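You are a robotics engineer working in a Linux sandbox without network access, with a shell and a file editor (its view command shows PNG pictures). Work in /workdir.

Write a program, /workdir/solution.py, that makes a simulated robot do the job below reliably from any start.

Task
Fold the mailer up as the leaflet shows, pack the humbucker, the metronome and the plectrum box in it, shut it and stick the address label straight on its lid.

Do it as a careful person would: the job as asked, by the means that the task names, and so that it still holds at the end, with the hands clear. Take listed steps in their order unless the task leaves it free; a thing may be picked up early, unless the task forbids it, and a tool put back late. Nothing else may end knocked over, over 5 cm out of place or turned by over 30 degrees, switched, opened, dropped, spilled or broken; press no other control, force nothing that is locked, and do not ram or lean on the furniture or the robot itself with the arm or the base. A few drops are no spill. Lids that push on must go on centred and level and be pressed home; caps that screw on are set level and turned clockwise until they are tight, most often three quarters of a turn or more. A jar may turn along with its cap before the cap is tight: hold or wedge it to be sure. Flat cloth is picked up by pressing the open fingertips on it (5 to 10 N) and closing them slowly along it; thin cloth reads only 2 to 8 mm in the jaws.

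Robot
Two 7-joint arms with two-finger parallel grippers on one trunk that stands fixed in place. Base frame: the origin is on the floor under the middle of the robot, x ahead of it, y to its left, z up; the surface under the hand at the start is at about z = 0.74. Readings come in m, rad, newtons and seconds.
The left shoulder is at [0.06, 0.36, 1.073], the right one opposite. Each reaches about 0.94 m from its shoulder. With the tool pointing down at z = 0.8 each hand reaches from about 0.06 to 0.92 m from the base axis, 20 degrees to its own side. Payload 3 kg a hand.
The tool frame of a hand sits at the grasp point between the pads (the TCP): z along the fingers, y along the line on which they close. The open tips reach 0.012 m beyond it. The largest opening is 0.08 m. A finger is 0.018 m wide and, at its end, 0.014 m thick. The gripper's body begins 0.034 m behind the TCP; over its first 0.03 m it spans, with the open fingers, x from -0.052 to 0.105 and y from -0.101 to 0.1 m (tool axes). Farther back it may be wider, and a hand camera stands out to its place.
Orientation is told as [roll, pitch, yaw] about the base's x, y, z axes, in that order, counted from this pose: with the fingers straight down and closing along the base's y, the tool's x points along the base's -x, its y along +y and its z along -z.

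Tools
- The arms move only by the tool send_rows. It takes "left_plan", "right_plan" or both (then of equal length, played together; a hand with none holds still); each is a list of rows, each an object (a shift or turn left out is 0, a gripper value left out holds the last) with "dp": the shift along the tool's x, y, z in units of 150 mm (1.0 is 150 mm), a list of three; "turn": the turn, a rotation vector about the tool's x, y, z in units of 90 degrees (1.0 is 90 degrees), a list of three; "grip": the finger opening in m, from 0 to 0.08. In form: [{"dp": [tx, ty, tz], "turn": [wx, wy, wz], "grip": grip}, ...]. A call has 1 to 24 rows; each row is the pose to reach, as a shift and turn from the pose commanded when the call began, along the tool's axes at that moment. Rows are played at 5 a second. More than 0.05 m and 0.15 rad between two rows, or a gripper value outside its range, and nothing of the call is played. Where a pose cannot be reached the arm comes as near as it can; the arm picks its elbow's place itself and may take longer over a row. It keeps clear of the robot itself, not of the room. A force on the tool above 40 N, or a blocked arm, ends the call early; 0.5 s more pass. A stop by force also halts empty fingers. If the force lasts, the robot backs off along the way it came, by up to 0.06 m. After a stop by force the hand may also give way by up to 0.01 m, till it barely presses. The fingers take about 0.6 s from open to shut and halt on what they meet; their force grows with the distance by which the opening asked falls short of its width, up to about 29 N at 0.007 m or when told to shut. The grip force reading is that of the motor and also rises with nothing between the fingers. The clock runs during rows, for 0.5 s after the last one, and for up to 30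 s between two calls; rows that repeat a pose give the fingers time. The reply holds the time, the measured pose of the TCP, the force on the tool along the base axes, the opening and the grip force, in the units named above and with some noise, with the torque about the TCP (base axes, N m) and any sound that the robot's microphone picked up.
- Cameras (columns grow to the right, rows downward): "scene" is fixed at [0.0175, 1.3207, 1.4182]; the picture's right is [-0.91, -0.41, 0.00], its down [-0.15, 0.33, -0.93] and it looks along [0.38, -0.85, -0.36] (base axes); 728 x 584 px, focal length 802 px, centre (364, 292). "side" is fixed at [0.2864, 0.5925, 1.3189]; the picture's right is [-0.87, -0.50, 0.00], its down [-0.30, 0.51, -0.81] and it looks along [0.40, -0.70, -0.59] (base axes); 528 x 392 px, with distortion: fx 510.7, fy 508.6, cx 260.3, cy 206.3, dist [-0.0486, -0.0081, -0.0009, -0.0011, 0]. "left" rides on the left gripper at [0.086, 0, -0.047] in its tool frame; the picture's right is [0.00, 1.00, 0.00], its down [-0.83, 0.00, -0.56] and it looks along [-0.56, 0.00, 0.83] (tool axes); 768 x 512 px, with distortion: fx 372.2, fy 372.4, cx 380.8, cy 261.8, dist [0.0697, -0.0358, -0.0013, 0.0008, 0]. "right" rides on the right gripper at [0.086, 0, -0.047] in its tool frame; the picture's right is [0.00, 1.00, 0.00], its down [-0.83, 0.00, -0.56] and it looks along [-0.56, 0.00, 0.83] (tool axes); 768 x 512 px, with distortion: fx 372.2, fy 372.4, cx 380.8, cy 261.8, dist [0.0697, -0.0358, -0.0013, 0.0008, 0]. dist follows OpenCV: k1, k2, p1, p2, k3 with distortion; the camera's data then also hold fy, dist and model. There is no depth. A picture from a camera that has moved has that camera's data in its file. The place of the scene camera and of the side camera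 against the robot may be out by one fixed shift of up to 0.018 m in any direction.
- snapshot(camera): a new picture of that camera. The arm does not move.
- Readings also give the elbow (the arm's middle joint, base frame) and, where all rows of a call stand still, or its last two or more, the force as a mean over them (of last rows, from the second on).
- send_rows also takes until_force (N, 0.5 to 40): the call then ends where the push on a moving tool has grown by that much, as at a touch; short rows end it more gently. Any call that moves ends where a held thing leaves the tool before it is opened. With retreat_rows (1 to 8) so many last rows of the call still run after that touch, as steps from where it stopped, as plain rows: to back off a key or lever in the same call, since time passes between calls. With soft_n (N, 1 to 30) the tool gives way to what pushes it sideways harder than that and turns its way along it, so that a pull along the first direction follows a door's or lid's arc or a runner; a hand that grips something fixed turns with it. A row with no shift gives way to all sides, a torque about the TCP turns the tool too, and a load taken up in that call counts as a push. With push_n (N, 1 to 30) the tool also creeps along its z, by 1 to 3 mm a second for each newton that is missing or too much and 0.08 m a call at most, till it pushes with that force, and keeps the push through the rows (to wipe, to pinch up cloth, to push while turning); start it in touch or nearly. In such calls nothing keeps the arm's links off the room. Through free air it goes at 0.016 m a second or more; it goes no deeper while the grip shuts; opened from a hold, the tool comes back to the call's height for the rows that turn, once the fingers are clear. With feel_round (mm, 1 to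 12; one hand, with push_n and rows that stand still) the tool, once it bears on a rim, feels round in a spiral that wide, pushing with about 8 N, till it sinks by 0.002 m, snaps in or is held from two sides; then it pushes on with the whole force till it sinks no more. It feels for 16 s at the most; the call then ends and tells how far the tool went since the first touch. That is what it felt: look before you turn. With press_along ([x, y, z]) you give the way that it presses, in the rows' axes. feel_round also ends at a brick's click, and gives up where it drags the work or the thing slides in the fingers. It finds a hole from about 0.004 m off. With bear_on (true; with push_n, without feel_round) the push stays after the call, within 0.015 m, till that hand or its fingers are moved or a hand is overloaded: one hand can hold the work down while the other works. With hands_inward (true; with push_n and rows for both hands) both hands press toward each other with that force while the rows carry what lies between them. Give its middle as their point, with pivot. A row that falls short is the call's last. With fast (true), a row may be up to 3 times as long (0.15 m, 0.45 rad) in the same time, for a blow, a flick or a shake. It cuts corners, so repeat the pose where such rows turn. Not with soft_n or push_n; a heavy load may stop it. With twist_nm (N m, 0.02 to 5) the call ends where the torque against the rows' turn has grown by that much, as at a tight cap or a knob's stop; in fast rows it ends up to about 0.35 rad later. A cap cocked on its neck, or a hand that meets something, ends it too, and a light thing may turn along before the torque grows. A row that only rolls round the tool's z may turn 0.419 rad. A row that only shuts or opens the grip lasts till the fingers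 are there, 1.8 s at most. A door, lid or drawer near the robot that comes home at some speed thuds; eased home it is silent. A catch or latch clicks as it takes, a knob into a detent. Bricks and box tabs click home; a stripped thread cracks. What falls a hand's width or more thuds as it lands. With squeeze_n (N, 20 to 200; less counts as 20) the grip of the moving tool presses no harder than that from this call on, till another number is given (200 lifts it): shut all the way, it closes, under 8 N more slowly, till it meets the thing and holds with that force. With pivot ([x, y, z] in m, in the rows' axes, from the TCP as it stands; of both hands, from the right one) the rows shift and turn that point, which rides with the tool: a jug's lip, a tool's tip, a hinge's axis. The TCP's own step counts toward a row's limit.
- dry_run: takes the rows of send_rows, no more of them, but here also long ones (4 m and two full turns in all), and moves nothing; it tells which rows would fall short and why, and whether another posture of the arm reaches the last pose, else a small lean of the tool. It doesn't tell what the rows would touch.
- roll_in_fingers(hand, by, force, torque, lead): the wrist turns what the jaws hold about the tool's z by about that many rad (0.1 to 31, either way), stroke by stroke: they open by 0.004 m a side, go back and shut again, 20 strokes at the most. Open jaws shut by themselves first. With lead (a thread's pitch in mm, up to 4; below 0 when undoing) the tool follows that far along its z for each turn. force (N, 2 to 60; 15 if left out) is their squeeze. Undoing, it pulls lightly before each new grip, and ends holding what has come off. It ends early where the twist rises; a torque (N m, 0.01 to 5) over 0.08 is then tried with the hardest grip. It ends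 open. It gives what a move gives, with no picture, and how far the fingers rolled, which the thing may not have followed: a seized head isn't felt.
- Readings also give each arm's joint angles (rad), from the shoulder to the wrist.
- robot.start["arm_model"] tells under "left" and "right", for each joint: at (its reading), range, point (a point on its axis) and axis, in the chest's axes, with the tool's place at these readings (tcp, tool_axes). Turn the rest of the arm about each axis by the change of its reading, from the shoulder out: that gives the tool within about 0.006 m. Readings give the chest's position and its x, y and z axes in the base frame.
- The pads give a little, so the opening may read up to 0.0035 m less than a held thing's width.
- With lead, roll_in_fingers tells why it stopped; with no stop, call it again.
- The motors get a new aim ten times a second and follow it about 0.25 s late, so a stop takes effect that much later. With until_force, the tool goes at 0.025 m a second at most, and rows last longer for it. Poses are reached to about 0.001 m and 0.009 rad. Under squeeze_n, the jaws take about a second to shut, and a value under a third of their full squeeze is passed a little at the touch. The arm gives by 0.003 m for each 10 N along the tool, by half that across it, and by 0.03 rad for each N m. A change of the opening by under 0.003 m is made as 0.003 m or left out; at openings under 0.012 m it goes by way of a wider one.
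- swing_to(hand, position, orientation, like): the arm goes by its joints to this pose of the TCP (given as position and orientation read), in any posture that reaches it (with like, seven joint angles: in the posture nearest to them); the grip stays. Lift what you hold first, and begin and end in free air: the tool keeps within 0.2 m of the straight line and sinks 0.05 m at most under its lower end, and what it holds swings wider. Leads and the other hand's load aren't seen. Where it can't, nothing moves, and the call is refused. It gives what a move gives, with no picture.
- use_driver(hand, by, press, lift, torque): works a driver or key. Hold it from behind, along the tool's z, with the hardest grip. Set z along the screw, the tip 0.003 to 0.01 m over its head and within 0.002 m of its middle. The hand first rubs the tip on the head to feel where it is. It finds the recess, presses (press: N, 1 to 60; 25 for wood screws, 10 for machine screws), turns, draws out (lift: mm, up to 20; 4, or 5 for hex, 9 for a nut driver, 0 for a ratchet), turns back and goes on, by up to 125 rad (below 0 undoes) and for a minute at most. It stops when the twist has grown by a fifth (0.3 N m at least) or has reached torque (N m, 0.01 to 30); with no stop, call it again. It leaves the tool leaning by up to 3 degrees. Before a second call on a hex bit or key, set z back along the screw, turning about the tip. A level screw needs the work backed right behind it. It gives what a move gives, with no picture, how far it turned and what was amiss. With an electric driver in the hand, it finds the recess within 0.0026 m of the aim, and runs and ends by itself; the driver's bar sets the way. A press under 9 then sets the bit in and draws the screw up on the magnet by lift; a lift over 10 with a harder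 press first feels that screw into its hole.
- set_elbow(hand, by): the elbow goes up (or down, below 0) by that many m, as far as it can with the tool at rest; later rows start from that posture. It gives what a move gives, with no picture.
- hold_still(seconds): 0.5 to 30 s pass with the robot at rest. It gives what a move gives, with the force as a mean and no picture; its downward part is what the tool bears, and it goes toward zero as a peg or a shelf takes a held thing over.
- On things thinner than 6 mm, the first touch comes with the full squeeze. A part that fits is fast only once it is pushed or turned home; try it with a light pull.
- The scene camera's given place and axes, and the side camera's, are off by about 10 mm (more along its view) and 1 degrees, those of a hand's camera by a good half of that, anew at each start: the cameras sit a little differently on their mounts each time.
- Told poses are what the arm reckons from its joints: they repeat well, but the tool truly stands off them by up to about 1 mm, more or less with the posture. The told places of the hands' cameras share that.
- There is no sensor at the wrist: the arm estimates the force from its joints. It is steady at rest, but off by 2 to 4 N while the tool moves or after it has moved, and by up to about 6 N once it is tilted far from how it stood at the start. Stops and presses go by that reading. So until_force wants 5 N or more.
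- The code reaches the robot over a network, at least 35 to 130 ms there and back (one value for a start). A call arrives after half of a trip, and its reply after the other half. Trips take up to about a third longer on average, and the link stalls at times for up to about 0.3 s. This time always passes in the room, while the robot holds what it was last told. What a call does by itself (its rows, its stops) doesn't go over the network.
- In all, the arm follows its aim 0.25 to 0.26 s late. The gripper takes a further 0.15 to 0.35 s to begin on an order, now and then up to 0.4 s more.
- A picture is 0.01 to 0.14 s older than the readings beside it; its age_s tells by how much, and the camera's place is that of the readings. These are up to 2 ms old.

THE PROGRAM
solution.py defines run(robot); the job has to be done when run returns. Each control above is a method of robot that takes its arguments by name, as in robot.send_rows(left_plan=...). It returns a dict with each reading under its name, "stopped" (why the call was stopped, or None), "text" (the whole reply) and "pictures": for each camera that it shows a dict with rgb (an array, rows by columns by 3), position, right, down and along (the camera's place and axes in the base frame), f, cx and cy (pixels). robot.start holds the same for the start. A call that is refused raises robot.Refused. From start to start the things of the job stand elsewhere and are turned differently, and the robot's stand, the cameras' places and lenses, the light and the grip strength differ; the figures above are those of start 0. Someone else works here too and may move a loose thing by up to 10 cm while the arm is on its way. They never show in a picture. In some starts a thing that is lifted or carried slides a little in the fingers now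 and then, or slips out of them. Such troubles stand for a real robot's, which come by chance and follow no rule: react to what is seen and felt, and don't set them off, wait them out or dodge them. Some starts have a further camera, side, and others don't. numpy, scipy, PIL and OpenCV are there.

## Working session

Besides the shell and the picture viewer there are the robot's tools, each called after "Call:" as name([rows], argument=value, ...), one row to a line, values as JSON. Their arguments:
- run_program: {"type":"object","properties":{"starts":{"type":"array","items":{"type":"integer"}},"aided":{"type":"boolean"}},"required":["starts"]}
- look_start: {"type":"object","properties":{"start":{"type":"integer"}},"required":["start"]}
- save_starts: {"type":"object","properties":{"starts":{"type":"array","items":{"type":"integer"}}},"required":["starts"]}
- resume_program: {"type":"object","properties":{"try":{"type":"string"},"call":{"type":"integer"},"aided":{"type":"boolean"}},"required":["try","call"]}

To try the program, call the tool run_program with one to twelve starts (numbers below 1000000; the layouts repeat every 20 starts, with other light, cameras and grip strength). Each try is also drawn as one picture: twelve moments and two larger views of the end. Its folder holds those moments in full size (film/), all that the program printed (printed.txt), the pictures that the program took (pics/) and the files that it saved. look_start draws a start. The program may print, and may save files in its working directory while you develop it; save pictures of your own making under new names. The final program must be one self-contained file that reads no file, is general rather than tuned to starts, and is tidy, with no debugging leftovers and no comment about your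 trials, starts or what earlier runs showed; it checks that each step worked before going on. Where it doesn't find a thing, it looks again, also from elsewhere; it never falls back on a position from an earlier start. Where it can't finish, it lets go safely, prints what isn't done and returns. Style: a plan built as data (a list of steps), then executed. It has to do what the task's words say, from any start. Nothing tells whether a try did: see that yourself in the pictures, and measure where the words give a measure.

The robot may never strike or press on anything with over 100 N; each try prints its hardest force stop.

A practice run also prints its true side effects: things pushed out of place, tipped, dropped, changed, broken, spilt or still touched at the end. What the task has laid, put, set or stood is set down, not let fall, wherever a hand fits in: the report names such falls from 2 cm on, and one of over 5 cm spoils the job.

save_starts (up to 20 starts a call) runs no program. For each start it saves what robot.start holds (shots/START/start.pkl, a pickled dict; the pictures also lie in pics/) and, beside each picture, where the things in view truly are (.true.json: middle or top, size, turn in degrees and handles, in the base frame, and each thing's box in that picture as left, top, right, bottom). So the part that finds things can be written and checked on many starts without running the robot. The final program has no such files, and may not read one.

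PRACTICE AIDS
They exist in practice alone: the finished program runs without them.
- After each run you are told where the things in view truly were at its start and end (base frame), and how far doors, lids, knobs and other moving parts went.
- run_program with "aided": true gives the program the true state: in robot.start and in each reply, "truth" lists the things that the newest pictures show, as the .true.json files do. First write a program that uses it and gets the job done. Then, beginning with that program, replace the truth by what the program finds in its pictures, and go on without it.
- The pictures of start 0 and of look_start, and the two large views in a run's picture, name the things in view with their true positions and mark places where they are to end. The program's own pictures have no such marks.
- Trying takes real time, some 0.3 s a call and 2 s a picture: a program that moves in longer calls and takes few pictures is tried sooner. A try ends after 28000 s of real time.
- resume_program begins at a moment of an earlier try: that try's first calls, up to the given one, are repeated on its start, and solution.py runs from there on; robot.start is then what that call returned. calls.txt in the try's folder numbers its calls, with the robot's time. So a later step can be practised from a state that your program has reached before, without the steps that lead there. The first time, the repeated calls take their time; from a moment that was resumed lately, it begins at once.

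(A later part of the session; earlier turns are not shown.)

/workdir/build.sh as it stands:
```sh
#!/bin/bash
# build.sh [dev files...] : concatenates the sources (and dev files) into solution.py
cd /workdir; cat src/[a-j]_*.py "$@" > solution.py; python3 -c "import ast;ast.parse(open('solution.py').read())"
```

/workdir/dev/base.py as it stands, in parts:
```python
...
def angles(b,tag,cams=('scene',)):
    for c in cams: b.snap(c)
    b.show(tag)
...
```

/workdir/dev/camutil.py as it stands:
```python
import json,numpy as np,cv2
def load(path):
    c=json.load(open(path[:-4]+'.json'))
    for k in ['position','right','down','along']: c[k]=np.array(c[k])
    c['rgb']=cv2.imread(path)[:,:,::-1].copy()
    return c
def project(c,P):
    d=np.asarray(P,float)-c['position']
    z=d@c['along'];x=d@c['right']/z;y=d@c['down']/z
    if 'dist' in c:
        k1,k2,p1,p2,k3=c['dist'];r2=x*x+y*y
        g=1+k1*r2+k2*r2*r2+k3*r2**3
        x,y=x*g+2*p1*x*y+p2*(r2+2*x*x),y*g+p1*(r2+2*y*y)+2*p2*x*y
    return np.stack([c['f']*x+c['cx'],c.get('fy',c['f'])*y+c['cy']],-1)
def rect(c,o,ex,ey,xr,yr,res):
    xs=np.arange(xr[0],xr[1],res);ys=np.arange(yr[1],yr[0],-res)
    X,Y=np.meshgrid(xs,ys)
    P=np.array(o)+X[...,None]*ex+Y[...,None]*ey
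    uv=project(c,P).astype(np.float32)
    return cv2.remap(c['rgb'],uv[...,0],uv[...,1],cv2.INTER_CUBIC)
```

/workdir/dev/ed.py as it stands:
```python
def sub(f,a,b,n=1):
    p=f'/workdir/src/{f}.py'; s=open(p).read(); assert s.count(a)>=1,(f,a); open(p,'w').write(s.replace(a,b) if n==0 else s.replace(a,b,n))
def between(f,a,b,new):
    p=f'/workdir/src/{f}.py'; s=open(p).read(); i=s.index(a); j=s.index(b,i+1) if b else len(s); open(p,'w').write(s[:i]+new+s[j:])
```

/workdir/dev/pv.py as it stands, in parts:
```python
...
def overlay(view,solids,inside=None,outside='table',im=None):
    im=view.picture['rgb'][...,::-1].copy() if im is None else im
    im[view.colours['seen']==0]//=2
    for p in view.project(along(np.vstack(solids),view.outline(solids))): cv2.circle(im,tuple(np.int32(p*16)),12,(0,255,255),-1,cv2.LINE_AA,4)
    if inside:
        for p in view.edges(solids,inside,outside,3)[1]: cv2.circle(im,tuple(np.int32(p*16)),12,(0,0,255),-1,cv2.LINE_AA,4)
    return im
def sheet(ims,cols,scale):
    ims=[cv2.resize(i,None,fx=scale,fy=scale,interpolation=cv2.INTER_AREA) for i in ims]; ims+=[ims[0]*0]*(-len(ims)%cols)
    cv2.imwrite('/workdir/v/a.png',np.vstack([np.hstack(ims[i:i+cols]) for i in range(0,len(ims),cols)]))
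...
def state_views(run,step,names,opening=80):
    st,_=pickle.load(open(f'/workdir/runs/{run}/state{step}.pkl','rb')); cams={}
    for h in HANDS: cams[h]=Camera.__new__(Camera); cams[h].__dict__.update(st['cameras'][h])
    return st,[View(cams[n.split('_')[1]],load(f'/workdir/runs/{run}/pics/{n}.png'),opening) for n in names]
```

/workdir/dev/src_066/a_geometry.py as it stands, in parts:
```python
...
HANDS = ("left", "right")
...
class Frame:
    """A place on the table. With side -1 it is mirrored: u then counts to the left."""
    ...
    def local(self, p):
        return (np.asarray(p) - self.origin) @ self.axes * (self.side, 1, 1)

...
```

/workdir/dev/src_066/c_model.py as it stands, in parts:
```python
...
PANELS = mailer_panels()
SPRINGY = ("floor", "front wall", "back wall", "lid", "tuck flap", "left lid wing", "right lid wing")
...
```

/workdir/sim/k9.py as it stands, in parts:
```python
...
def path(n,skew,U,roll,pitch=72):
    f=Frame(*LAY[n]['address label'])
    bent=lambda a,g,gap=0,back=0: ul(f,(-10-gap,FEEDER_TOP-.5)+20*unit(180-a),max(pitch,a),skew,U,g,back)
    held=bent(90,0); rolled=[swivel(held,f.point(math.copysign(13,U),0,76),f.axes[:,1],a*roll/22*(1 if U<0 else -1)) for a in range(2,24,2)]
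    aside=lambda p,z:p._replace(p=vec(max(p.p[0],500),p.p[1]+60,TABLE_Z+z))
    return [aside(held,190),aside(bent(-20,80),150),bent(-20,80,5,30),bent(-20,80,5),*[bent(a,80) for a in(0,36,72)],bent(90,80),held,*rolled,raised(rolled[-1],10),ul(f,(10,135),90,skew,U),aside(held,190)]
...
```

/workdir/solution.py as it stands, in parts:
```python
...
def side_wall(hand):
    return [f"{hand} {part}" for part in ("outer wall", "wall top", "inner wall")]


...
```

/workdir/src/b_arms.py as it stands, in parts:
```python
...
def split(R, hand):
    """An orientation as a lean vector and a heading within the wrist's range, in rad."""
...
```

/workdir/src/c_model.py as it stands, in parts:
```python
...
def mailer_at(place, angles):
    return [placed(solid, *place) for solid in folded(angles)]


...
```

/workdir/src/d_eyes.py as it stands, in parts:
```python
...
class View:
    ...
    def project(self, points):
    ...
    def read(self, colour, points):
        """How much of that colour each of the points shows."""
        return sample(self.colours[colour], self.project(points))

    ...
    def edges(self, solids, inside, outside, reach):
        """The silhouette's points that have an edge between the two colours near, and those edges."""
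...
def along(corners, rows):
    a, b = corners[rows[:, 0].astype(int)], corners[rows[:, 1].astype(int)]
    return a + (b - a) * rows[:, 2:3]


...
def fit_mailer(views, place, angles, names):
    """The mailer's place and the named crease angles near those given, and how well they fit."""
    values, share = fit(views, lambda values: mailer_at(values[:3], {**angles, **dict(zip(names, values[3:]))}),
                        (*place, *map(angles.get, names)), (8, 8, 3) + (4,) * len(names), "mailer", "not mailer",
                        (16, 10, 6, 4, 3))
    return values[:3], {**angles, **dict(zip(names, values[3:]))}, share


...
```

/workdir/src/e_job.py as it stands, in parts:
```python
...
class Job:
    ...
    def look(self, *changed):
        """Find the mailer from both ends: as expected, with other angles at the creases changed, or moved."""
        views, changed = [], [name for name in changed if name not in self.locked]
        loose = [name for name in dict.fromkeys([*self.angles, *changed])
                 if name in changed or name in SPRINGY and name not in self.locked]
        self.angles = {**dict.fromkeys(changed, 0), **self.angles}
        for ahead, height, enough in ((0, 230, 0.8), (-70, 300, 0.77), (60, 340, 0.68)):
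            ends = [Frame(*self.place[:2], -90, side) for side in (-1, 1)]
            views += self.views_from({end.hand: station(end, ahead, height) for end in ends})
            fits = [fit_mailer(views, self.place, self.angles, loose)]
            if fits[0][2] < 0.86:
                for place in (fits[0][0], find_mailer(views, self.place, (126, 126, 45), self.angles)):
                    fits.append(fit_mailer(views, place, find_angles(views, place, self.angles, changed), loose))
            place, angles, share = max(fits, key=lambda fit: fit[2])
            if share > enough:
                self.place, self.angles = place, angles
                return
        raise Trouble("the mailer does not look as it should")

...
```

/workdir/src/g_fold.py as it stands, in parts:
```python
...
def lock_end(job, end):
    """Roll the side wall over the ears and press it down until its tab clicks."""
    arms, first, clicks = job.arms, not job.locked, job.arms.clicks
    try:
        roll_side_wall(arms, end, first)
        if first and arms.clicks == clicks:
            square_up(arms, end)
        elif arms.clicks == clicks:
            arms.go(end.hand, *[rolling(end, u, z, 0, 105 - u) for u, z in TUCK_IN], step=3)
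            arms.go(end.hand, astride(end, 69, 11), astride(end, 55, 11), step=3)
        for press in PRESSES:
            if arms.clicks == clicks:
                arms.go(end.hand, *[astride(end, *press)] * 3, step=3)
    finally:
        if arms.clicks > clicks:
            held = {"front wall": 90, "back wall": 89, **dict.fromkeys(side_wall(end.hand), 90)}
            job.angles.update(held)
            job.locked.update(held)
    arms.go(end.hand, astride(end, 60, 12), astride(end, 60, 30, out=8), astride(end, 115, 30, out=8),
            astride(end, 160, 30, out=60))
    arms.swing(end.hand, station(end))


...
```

```bash
cd /workdir; cat > /tmp/lk.py <<'EOF'
exec(open('/workdir/dev/pv.py').read())
run='066_start5'
for step,n in ((7,313),(8,375),(9,410),(11,484),(12,513),(13,542),(14,569),(15,595),(16,636)):
    st,V=state_views(run,step,[f'{n}_left',f'{n+1}_right']); A=dict(st['angles'])
    held={'front wall':90,'back wall':89,**{k:90 for k in A if k.split()[-1] in('wall','top') and k.split()[0] in HANDS}}; A.update(held)
    names=[k for k in A if k in SPRINGY and k not in held]
    p,a,s=fit_mailer(V,st['place'],A,names); print(step,p,st['place'],f'{s:.2f}',{k:round(a[k],1) for k in names})
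    if step==9: ims=[overlay(v,mailer_at(p,a),'mailer','not mailer') for v in V]
    if step==16: ims+=[overlay(v,mailer_at(p,a),'mailer','not mailer') for v in V]
sheet(ims,2,1)
EOF
python3 /tmp/lk.py
```

```text
7 [511.39   6.46 -90.37] [510.72   6.4  -90.2 ] 0.82 {'lid': np.float64(5.5)}
8 [511.11  58.79 -89.87] [510.78  60.13 -89.84] 0.81 {'lid': np.float64(6.2)}
9 [514.03  61.66 -90.28] [513.43  62.36 -90.46] 0.82 {'lid': np.float64(6.5)}
11 [521.45  59.41 -88.55] [521.03  60.72 -88.8 ] 0.82 {'lid': np.float64(6.5)}
12 [531.28  58.44 -88.65] [531.03  59.63 -88.56] 0.83 {'lid': np.float64(5.8), 'left lid wing': np.float64(93.6)}
13 [535.72  59.49 -88.35] [535.51  60.61 -88.19] 0.84 {'lid': np.float64(4.6), 'left lid wing': np.float64(93.4), 'right lid wing': np.float64(94.6)}
14 [539.4   60.12 -88.74] [536.28  60.33 -88.32] 0.73 {'lid': np.float64(7.7), 'left lid wing': np.float64(93.8), 'right lid wing': np.float64(94.6), 'tuck flap': np.float64(24.0)}
15 [536.73  59.18 -88.07] [536.68  60.23 -88.01] 0.83 {'lid': np.float64(5.5), 'left lid wing': np.float64(93.7), 'right lid wing': np.float64(95.0), 'tuck flap': np.float64(49.6)}
16 [534.92  57.63 -88.52] [535.83  58.79 -88.37] 0.90 {'lid': np.float64(90.5), 'left lid wing': np.float64(90.0), 'right lid wing': np.float64(90.0), 'tuck flap': np.float64(90.0)}
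```

View /workdir/v/a.png

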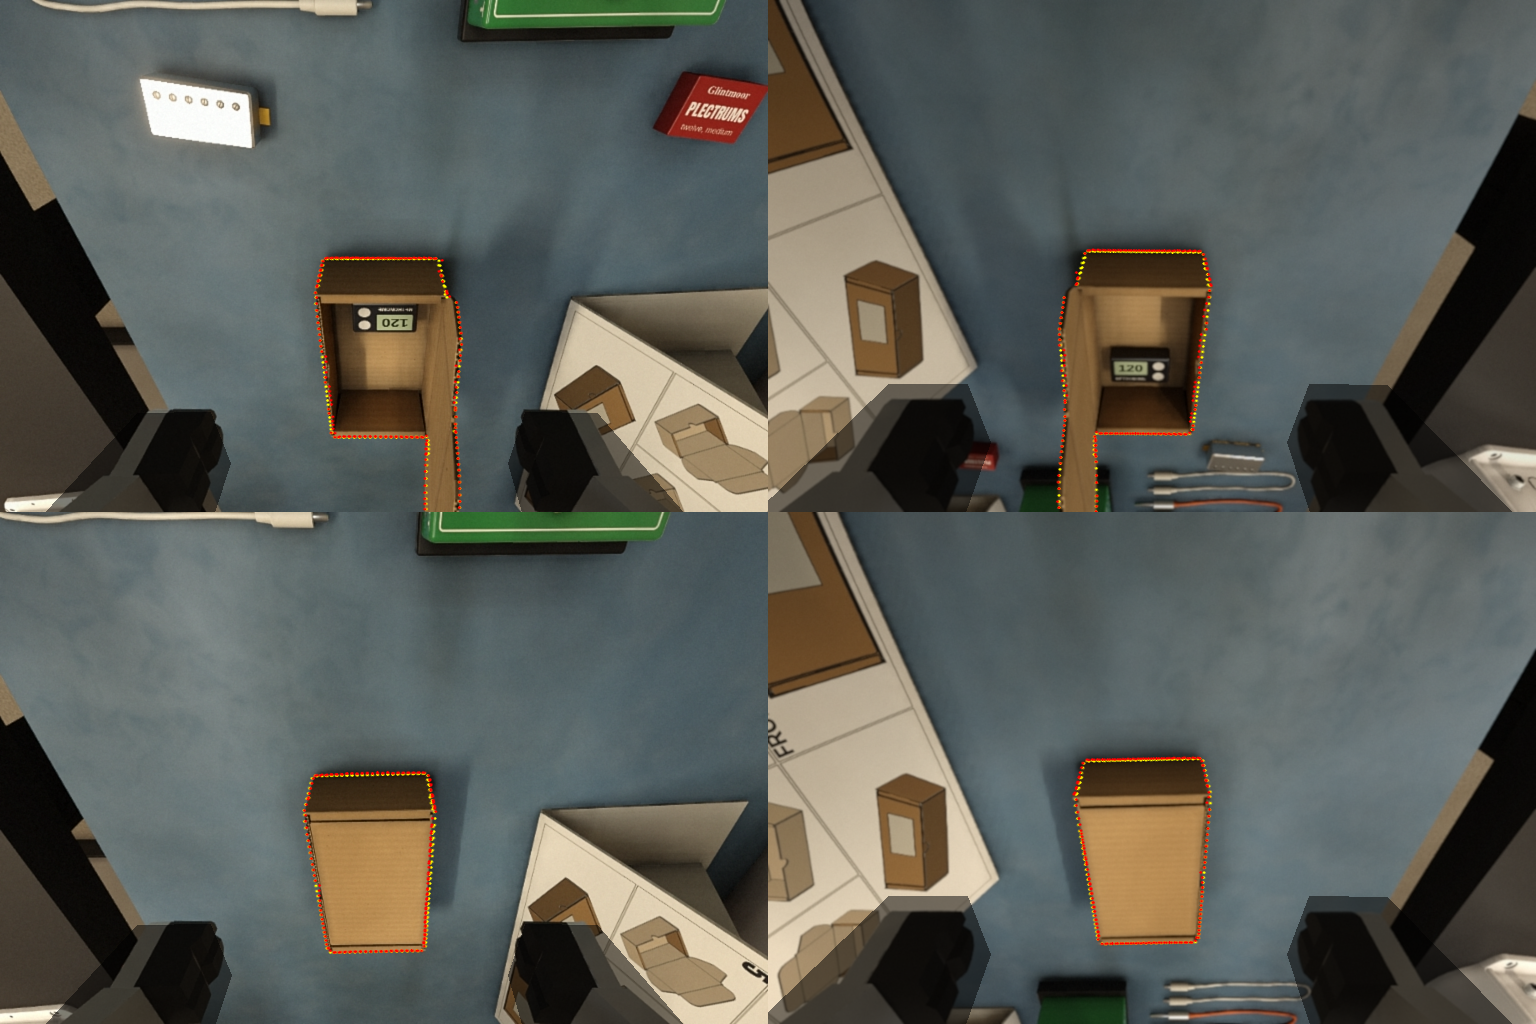

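```bash
cd /workdir; cat > /tmp/lk2.py <<'EOF'
exec(open('/workdir/dev/pv.py').read())
def res(V,p,a):
    S=mailer_at(p,a); owner=np.concatenate([[i]*len(s) for i,s in enumerate(S)]); C=np.vstack(S); N=list(PANELS)
    for v in V:
        rows,e=v.edges(S,'mailer','not mailer',5); P=along(C,rows); g=((v.project(P)-e)*rows[:,3:]).sum(1); d=np.linalg.norm(P-v.place,axis=1)/372
        key=[(N[owner[int(r[0])]],int(r[0]),int(r[1])) for r in rows]; out=''
        for k in dict.fromkeys(key):
            m=np.array([q==k for q in key])
            if m.sum()>=5:
                L=Frame(*p).local(P[m].mean(0)); out+=f"\n      {k[0]} at {L.round()} n{m.sum()} {np.median(g[m]):.1f}px {np.median(g[m]*d[m]):.1f}mm"
        print('  ',out)
for run,step,n in (('066_start5',9,410),('066_start5',16,636),('066_start16',7,None)):
    if n is None:
        names=sorted(os.path.basename(f)[:-4] for f in glob.glob(f'/workdir/runs/{run}/pics/*.png')); print(names); break
    st,V=state_views(run,step,[f'{n}_left',f'{n+1}_right']); A=dict(st['angles'])
    held={'front wall':90,'back wall':89,**{k:90 for k in A if k.split()[-1] in('wall','top') and k.split()[0] in HANDS}}; A.update(held)
    names=[k for k in A if k in SPRINGY and k not in held]
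    p,a,s=fit_mailer(V,st['place'],A,names); print(step,p,s); res(V,p,a)
EOF
python3 /tmp/lk2.py
```

```text
9 [514.03  61.66 -90.28] 0.8207792207792208
   
      floor at [-98.  -0.   0.] n22 -1.1px -1.0mm
      front wall at [ -0. -53.  54.] n27 2.8px 3.2mm
      front wall at [-95. -53.  25.] n6 -1.0px -0.9mm
      back wall at [-95.  53.  35.] n5 -2.7px -2.3mm
      tuck flap at [-82.  43. 166.] n8 0.0px 0.0mm
      left lid wing at [-108.   46.  139.] n13 2.6px 1.6mm
      left lid wing at [-130.   48.  116.] n7 -0.2px -0.1mm
      left outer wall at [-100.  -53.   28.] n7 0.1px 0.1mm
      left outer wall at [-100.   -0.    1.] n23 -0.5px -0.4mm
      left outer wall at [-100.   53.   28.] n7 -3.2px -3.0mm
      right outer wall at [100.  -0.  54.] n19 0.2px 0.2mm
      right wall top at [98.  0. 56.] n17 0.9px 1.1mm
   
      floor at [98.  0.  0.] n22 -1.7px -1.5mm
      front wall at [ -0. -53.  54.] n27 3.3px 3.4mm
      front wall at [ 95. -53.  32.] n5 -2.4px -2.2mm
      lid at [-87.  49.  74.] n5 -1.2px -1.4mm
      tuck flap at [ 82.  43. 166.] n8 -0.2px -0.2mm
      left outer wall at [-100.    0.   54.] n19 0.0px 0.0mm
      left wall top at [-98.  -0.  56.] n18 0.2px 0.2mm
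      right lid wing at [108.  46. 139.] n14 2.2px 1.5mm
      right lid wing at [130.  48. 116.] n7 0.0px 0.0mm
      right outer wall at [100.  53.  28.] n7 -5.0px -4.5mm
      right outer wall at [100.  -0.   1.] n23 -1.2px -1.1mm
      right outer wall at [100. -53.  28.] n7 -1.1px -1.0mm
16 [534.92  57.63 -88.52] 0.9025069637883009
   
      floor at [-98.   0.   0.] n22 -1.3px -1.2mm
      front wall at [ -0. -53.  54.] n26 0.4px 0.4mm
      back wall at [ 0. 54. 54.] n26 2.2px 2.2mm
      back wall at [-95.  53.  28.] n7 -1.2px -1.1mm
      lid at [ 4. 52. 56.] n21 1.0px 1.1mm
      left outer wall at [-100.  -53.   28.] n7 1.1px 1.0mm
      left outer wall at [-100.    0.    1.] n22 -1.2px -1.1mm
      left outer wall at [-100.   53.   28.] n7 -1.2px -1.0mm
      right outer wall at [100.   0.  54.] n19 0.1px 0.1mm
      right wall top at [98.  0. 56.] n17 0.3px 0.4mm
   
      floor at [98. -0.  0.] n22 -1.3px -1.2mm
      front wall at [ -0. -53.  54.] n28 0.2px 0.2mm
      back wall at [-0. 54. 54.] n28 1.4px 1.4mm
      back wall at [95. 53. 35.] n5 -3.0px -2.6mm
      lid at [-7. 52. 56.] n17 0.3px 0.4mm
      left outer wall at [-100.   -0.   54.] n19 3.8px 4.6mm
      left wall top at [-98.   0.  56.] n18 4.3px 5.1mm
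      right outer wall at [100.  53.  28.] n7 -2.1px -1.8mm
      right outer wall at [100.   0.   1.] n23 -1.1px -1.0mm
      right outer wall at [100. -53.  28.] n7 1.2px 1.1mm
['000_left', '000_right', '000_scene', '000_side', '004_left', '005_right', '015_left', '016_right', '026_left', '027_right', '037_left', '038_right', '048_left', '049_right', '057_left', '072_left', '080_left', '100_left', '107_left', '123_left', '132_left', '133_right', '149_left', '150_right', '165_left', '166_right', '180_left', '181_right', '194_left', '195_right', '210_left', '211_right', '225_left', '226_right', '239_left', '240_right', '261_left', '262_right', '286_left', '287_right', '308_left', '309_right', '392_left', '393_right', '455_left', '456_right', '504_left', '505_right', '552_left', '553_right']
```

```bash
cd /workdir; sed -i 's/names=\[k for k in A if k in SPRINGY and k not in held\]/names=[k for k in A if k in SPRINGY]/; s/{k:round(a\[k\],1) for k in names}/[int(a[k]+.5) for k in names]/' /tmp/lk.py; python3 /tmp/lk.py; sed -i "s/held={'front wall':90,'back wall':89,/held={'front wall':93,'back wall':89,/" /tmp/lk.py; python3 /tmp/lk.py
```

```text
7 [510.86   6.39 -90.21] [510.72   6.4  -90.2 ] 0.85 [88, 94, 6]
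8 [510.92  58.69 -89.91] [510.78  60.13 -89.84] 0.84 [89, 94, 6]
9 [513.88  61.47 -90.31] [513.43  62.36 -90.46] 0.88 [90, 94, 5]
11 [521.4   59.38 -88.58] [521.03  60.72 -88.8 ] 0.88 [90, 94, 5]
12 [531.59  58.62 -88.63] [531.03  59.63 -88.56] 0.87 [90, 94, 4, 93]
13 [535.92  59.33 -88.37] [535.51  60.61 -88.19] 0.88 [90, 94, 3, 93, 95]
14 [536.37  58.79 -88.4 ] [536.28  60.33 -88.32] 0.83 [89, 94, 6, 94, 95, 24]
15 [536.66  59.06 -88.12] [536.68  60.23 -88.01] 0.90 [89, 94, 5, 94, 95, 50]
16 [536.24  57.64 -88.38] [535.83  58.79 -88.37] 0.97 [92, 93, 90, 90, 90, 90]
7 [510.76   6.33 -90.2 ] [510.72   6.4  -90.2 ] 0.85 [88, 94, 6]
8 [510.78  58.67 -89.94] [510.78  60.13 -89.84] 0.83 [89, 94, 6]
9 [513.63  61.46 -90.32] [513.43  62.36 -90.46] 0.87 [89, 94, 6]
11 [521.3   59.39 -88.59] [521.03  60.72 -88.8 ] 0.87 [90, 94, 5]
12 [531.41  58.59 -88.62] [531.03  59.63 -88.56] 0.86 [90, 94, 4, 93]
13 [535.75  59.39 -88.37] [535.51  60.61 -88.19] 0.89 [90, 94, 3, 93, 95]
14 [536.25  58.81 -88.4 ] [536.28  60.33 -88.32] 0.83 [89, 94, 6, 94, 95, 24]
15 [536.53  58.97 -88.12] [536.68  60.23 -88.01] 0.90 [89, 94, 5, 94, 95, 50]
16 [536.13  57.65 -88.39] [535.83  58.79 -88.37] 0.98 [92, 93, 90, 90, 90, 90]
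```

```bash
cd /workdir; python3 - <<'EOF'
exec(open('dev/ed.py').read())
sub('e_job','''        loose = [name for name in dict.fromkeys([*self.angles, *changed])
                 if name in changed or name in SPRINGY and name not in self.locked]
        self.angles = {**dict.fromkeys(changed, 0), **self.angles}
''','''        self.angles = {**dict.fromkeys(changed, 0), **self.angles}
        loose = [name for name in self.angles if name in SPRINGY or name in changed]
''')
sub('g_fold','''            held = {"front wall": 90, "back wall": 89, **dict.fromkeys(side_wall(end.hand), 90)}
            job.angles.update(held)
            job.locked.update(held)
''','''            job.locked.update(side_wall(end.hand))
            job.angles.update(dict.fromkeys(["front wall", "back wall", *job.locked], 90))
''')
EOF
./build.sh src/x_dev.py; python3 -c "import ast;ast.parse(open('solution.py').read())"; python3 -m pyflakes solution.py 2>/dev/null | head
```

```text
(no output)
```

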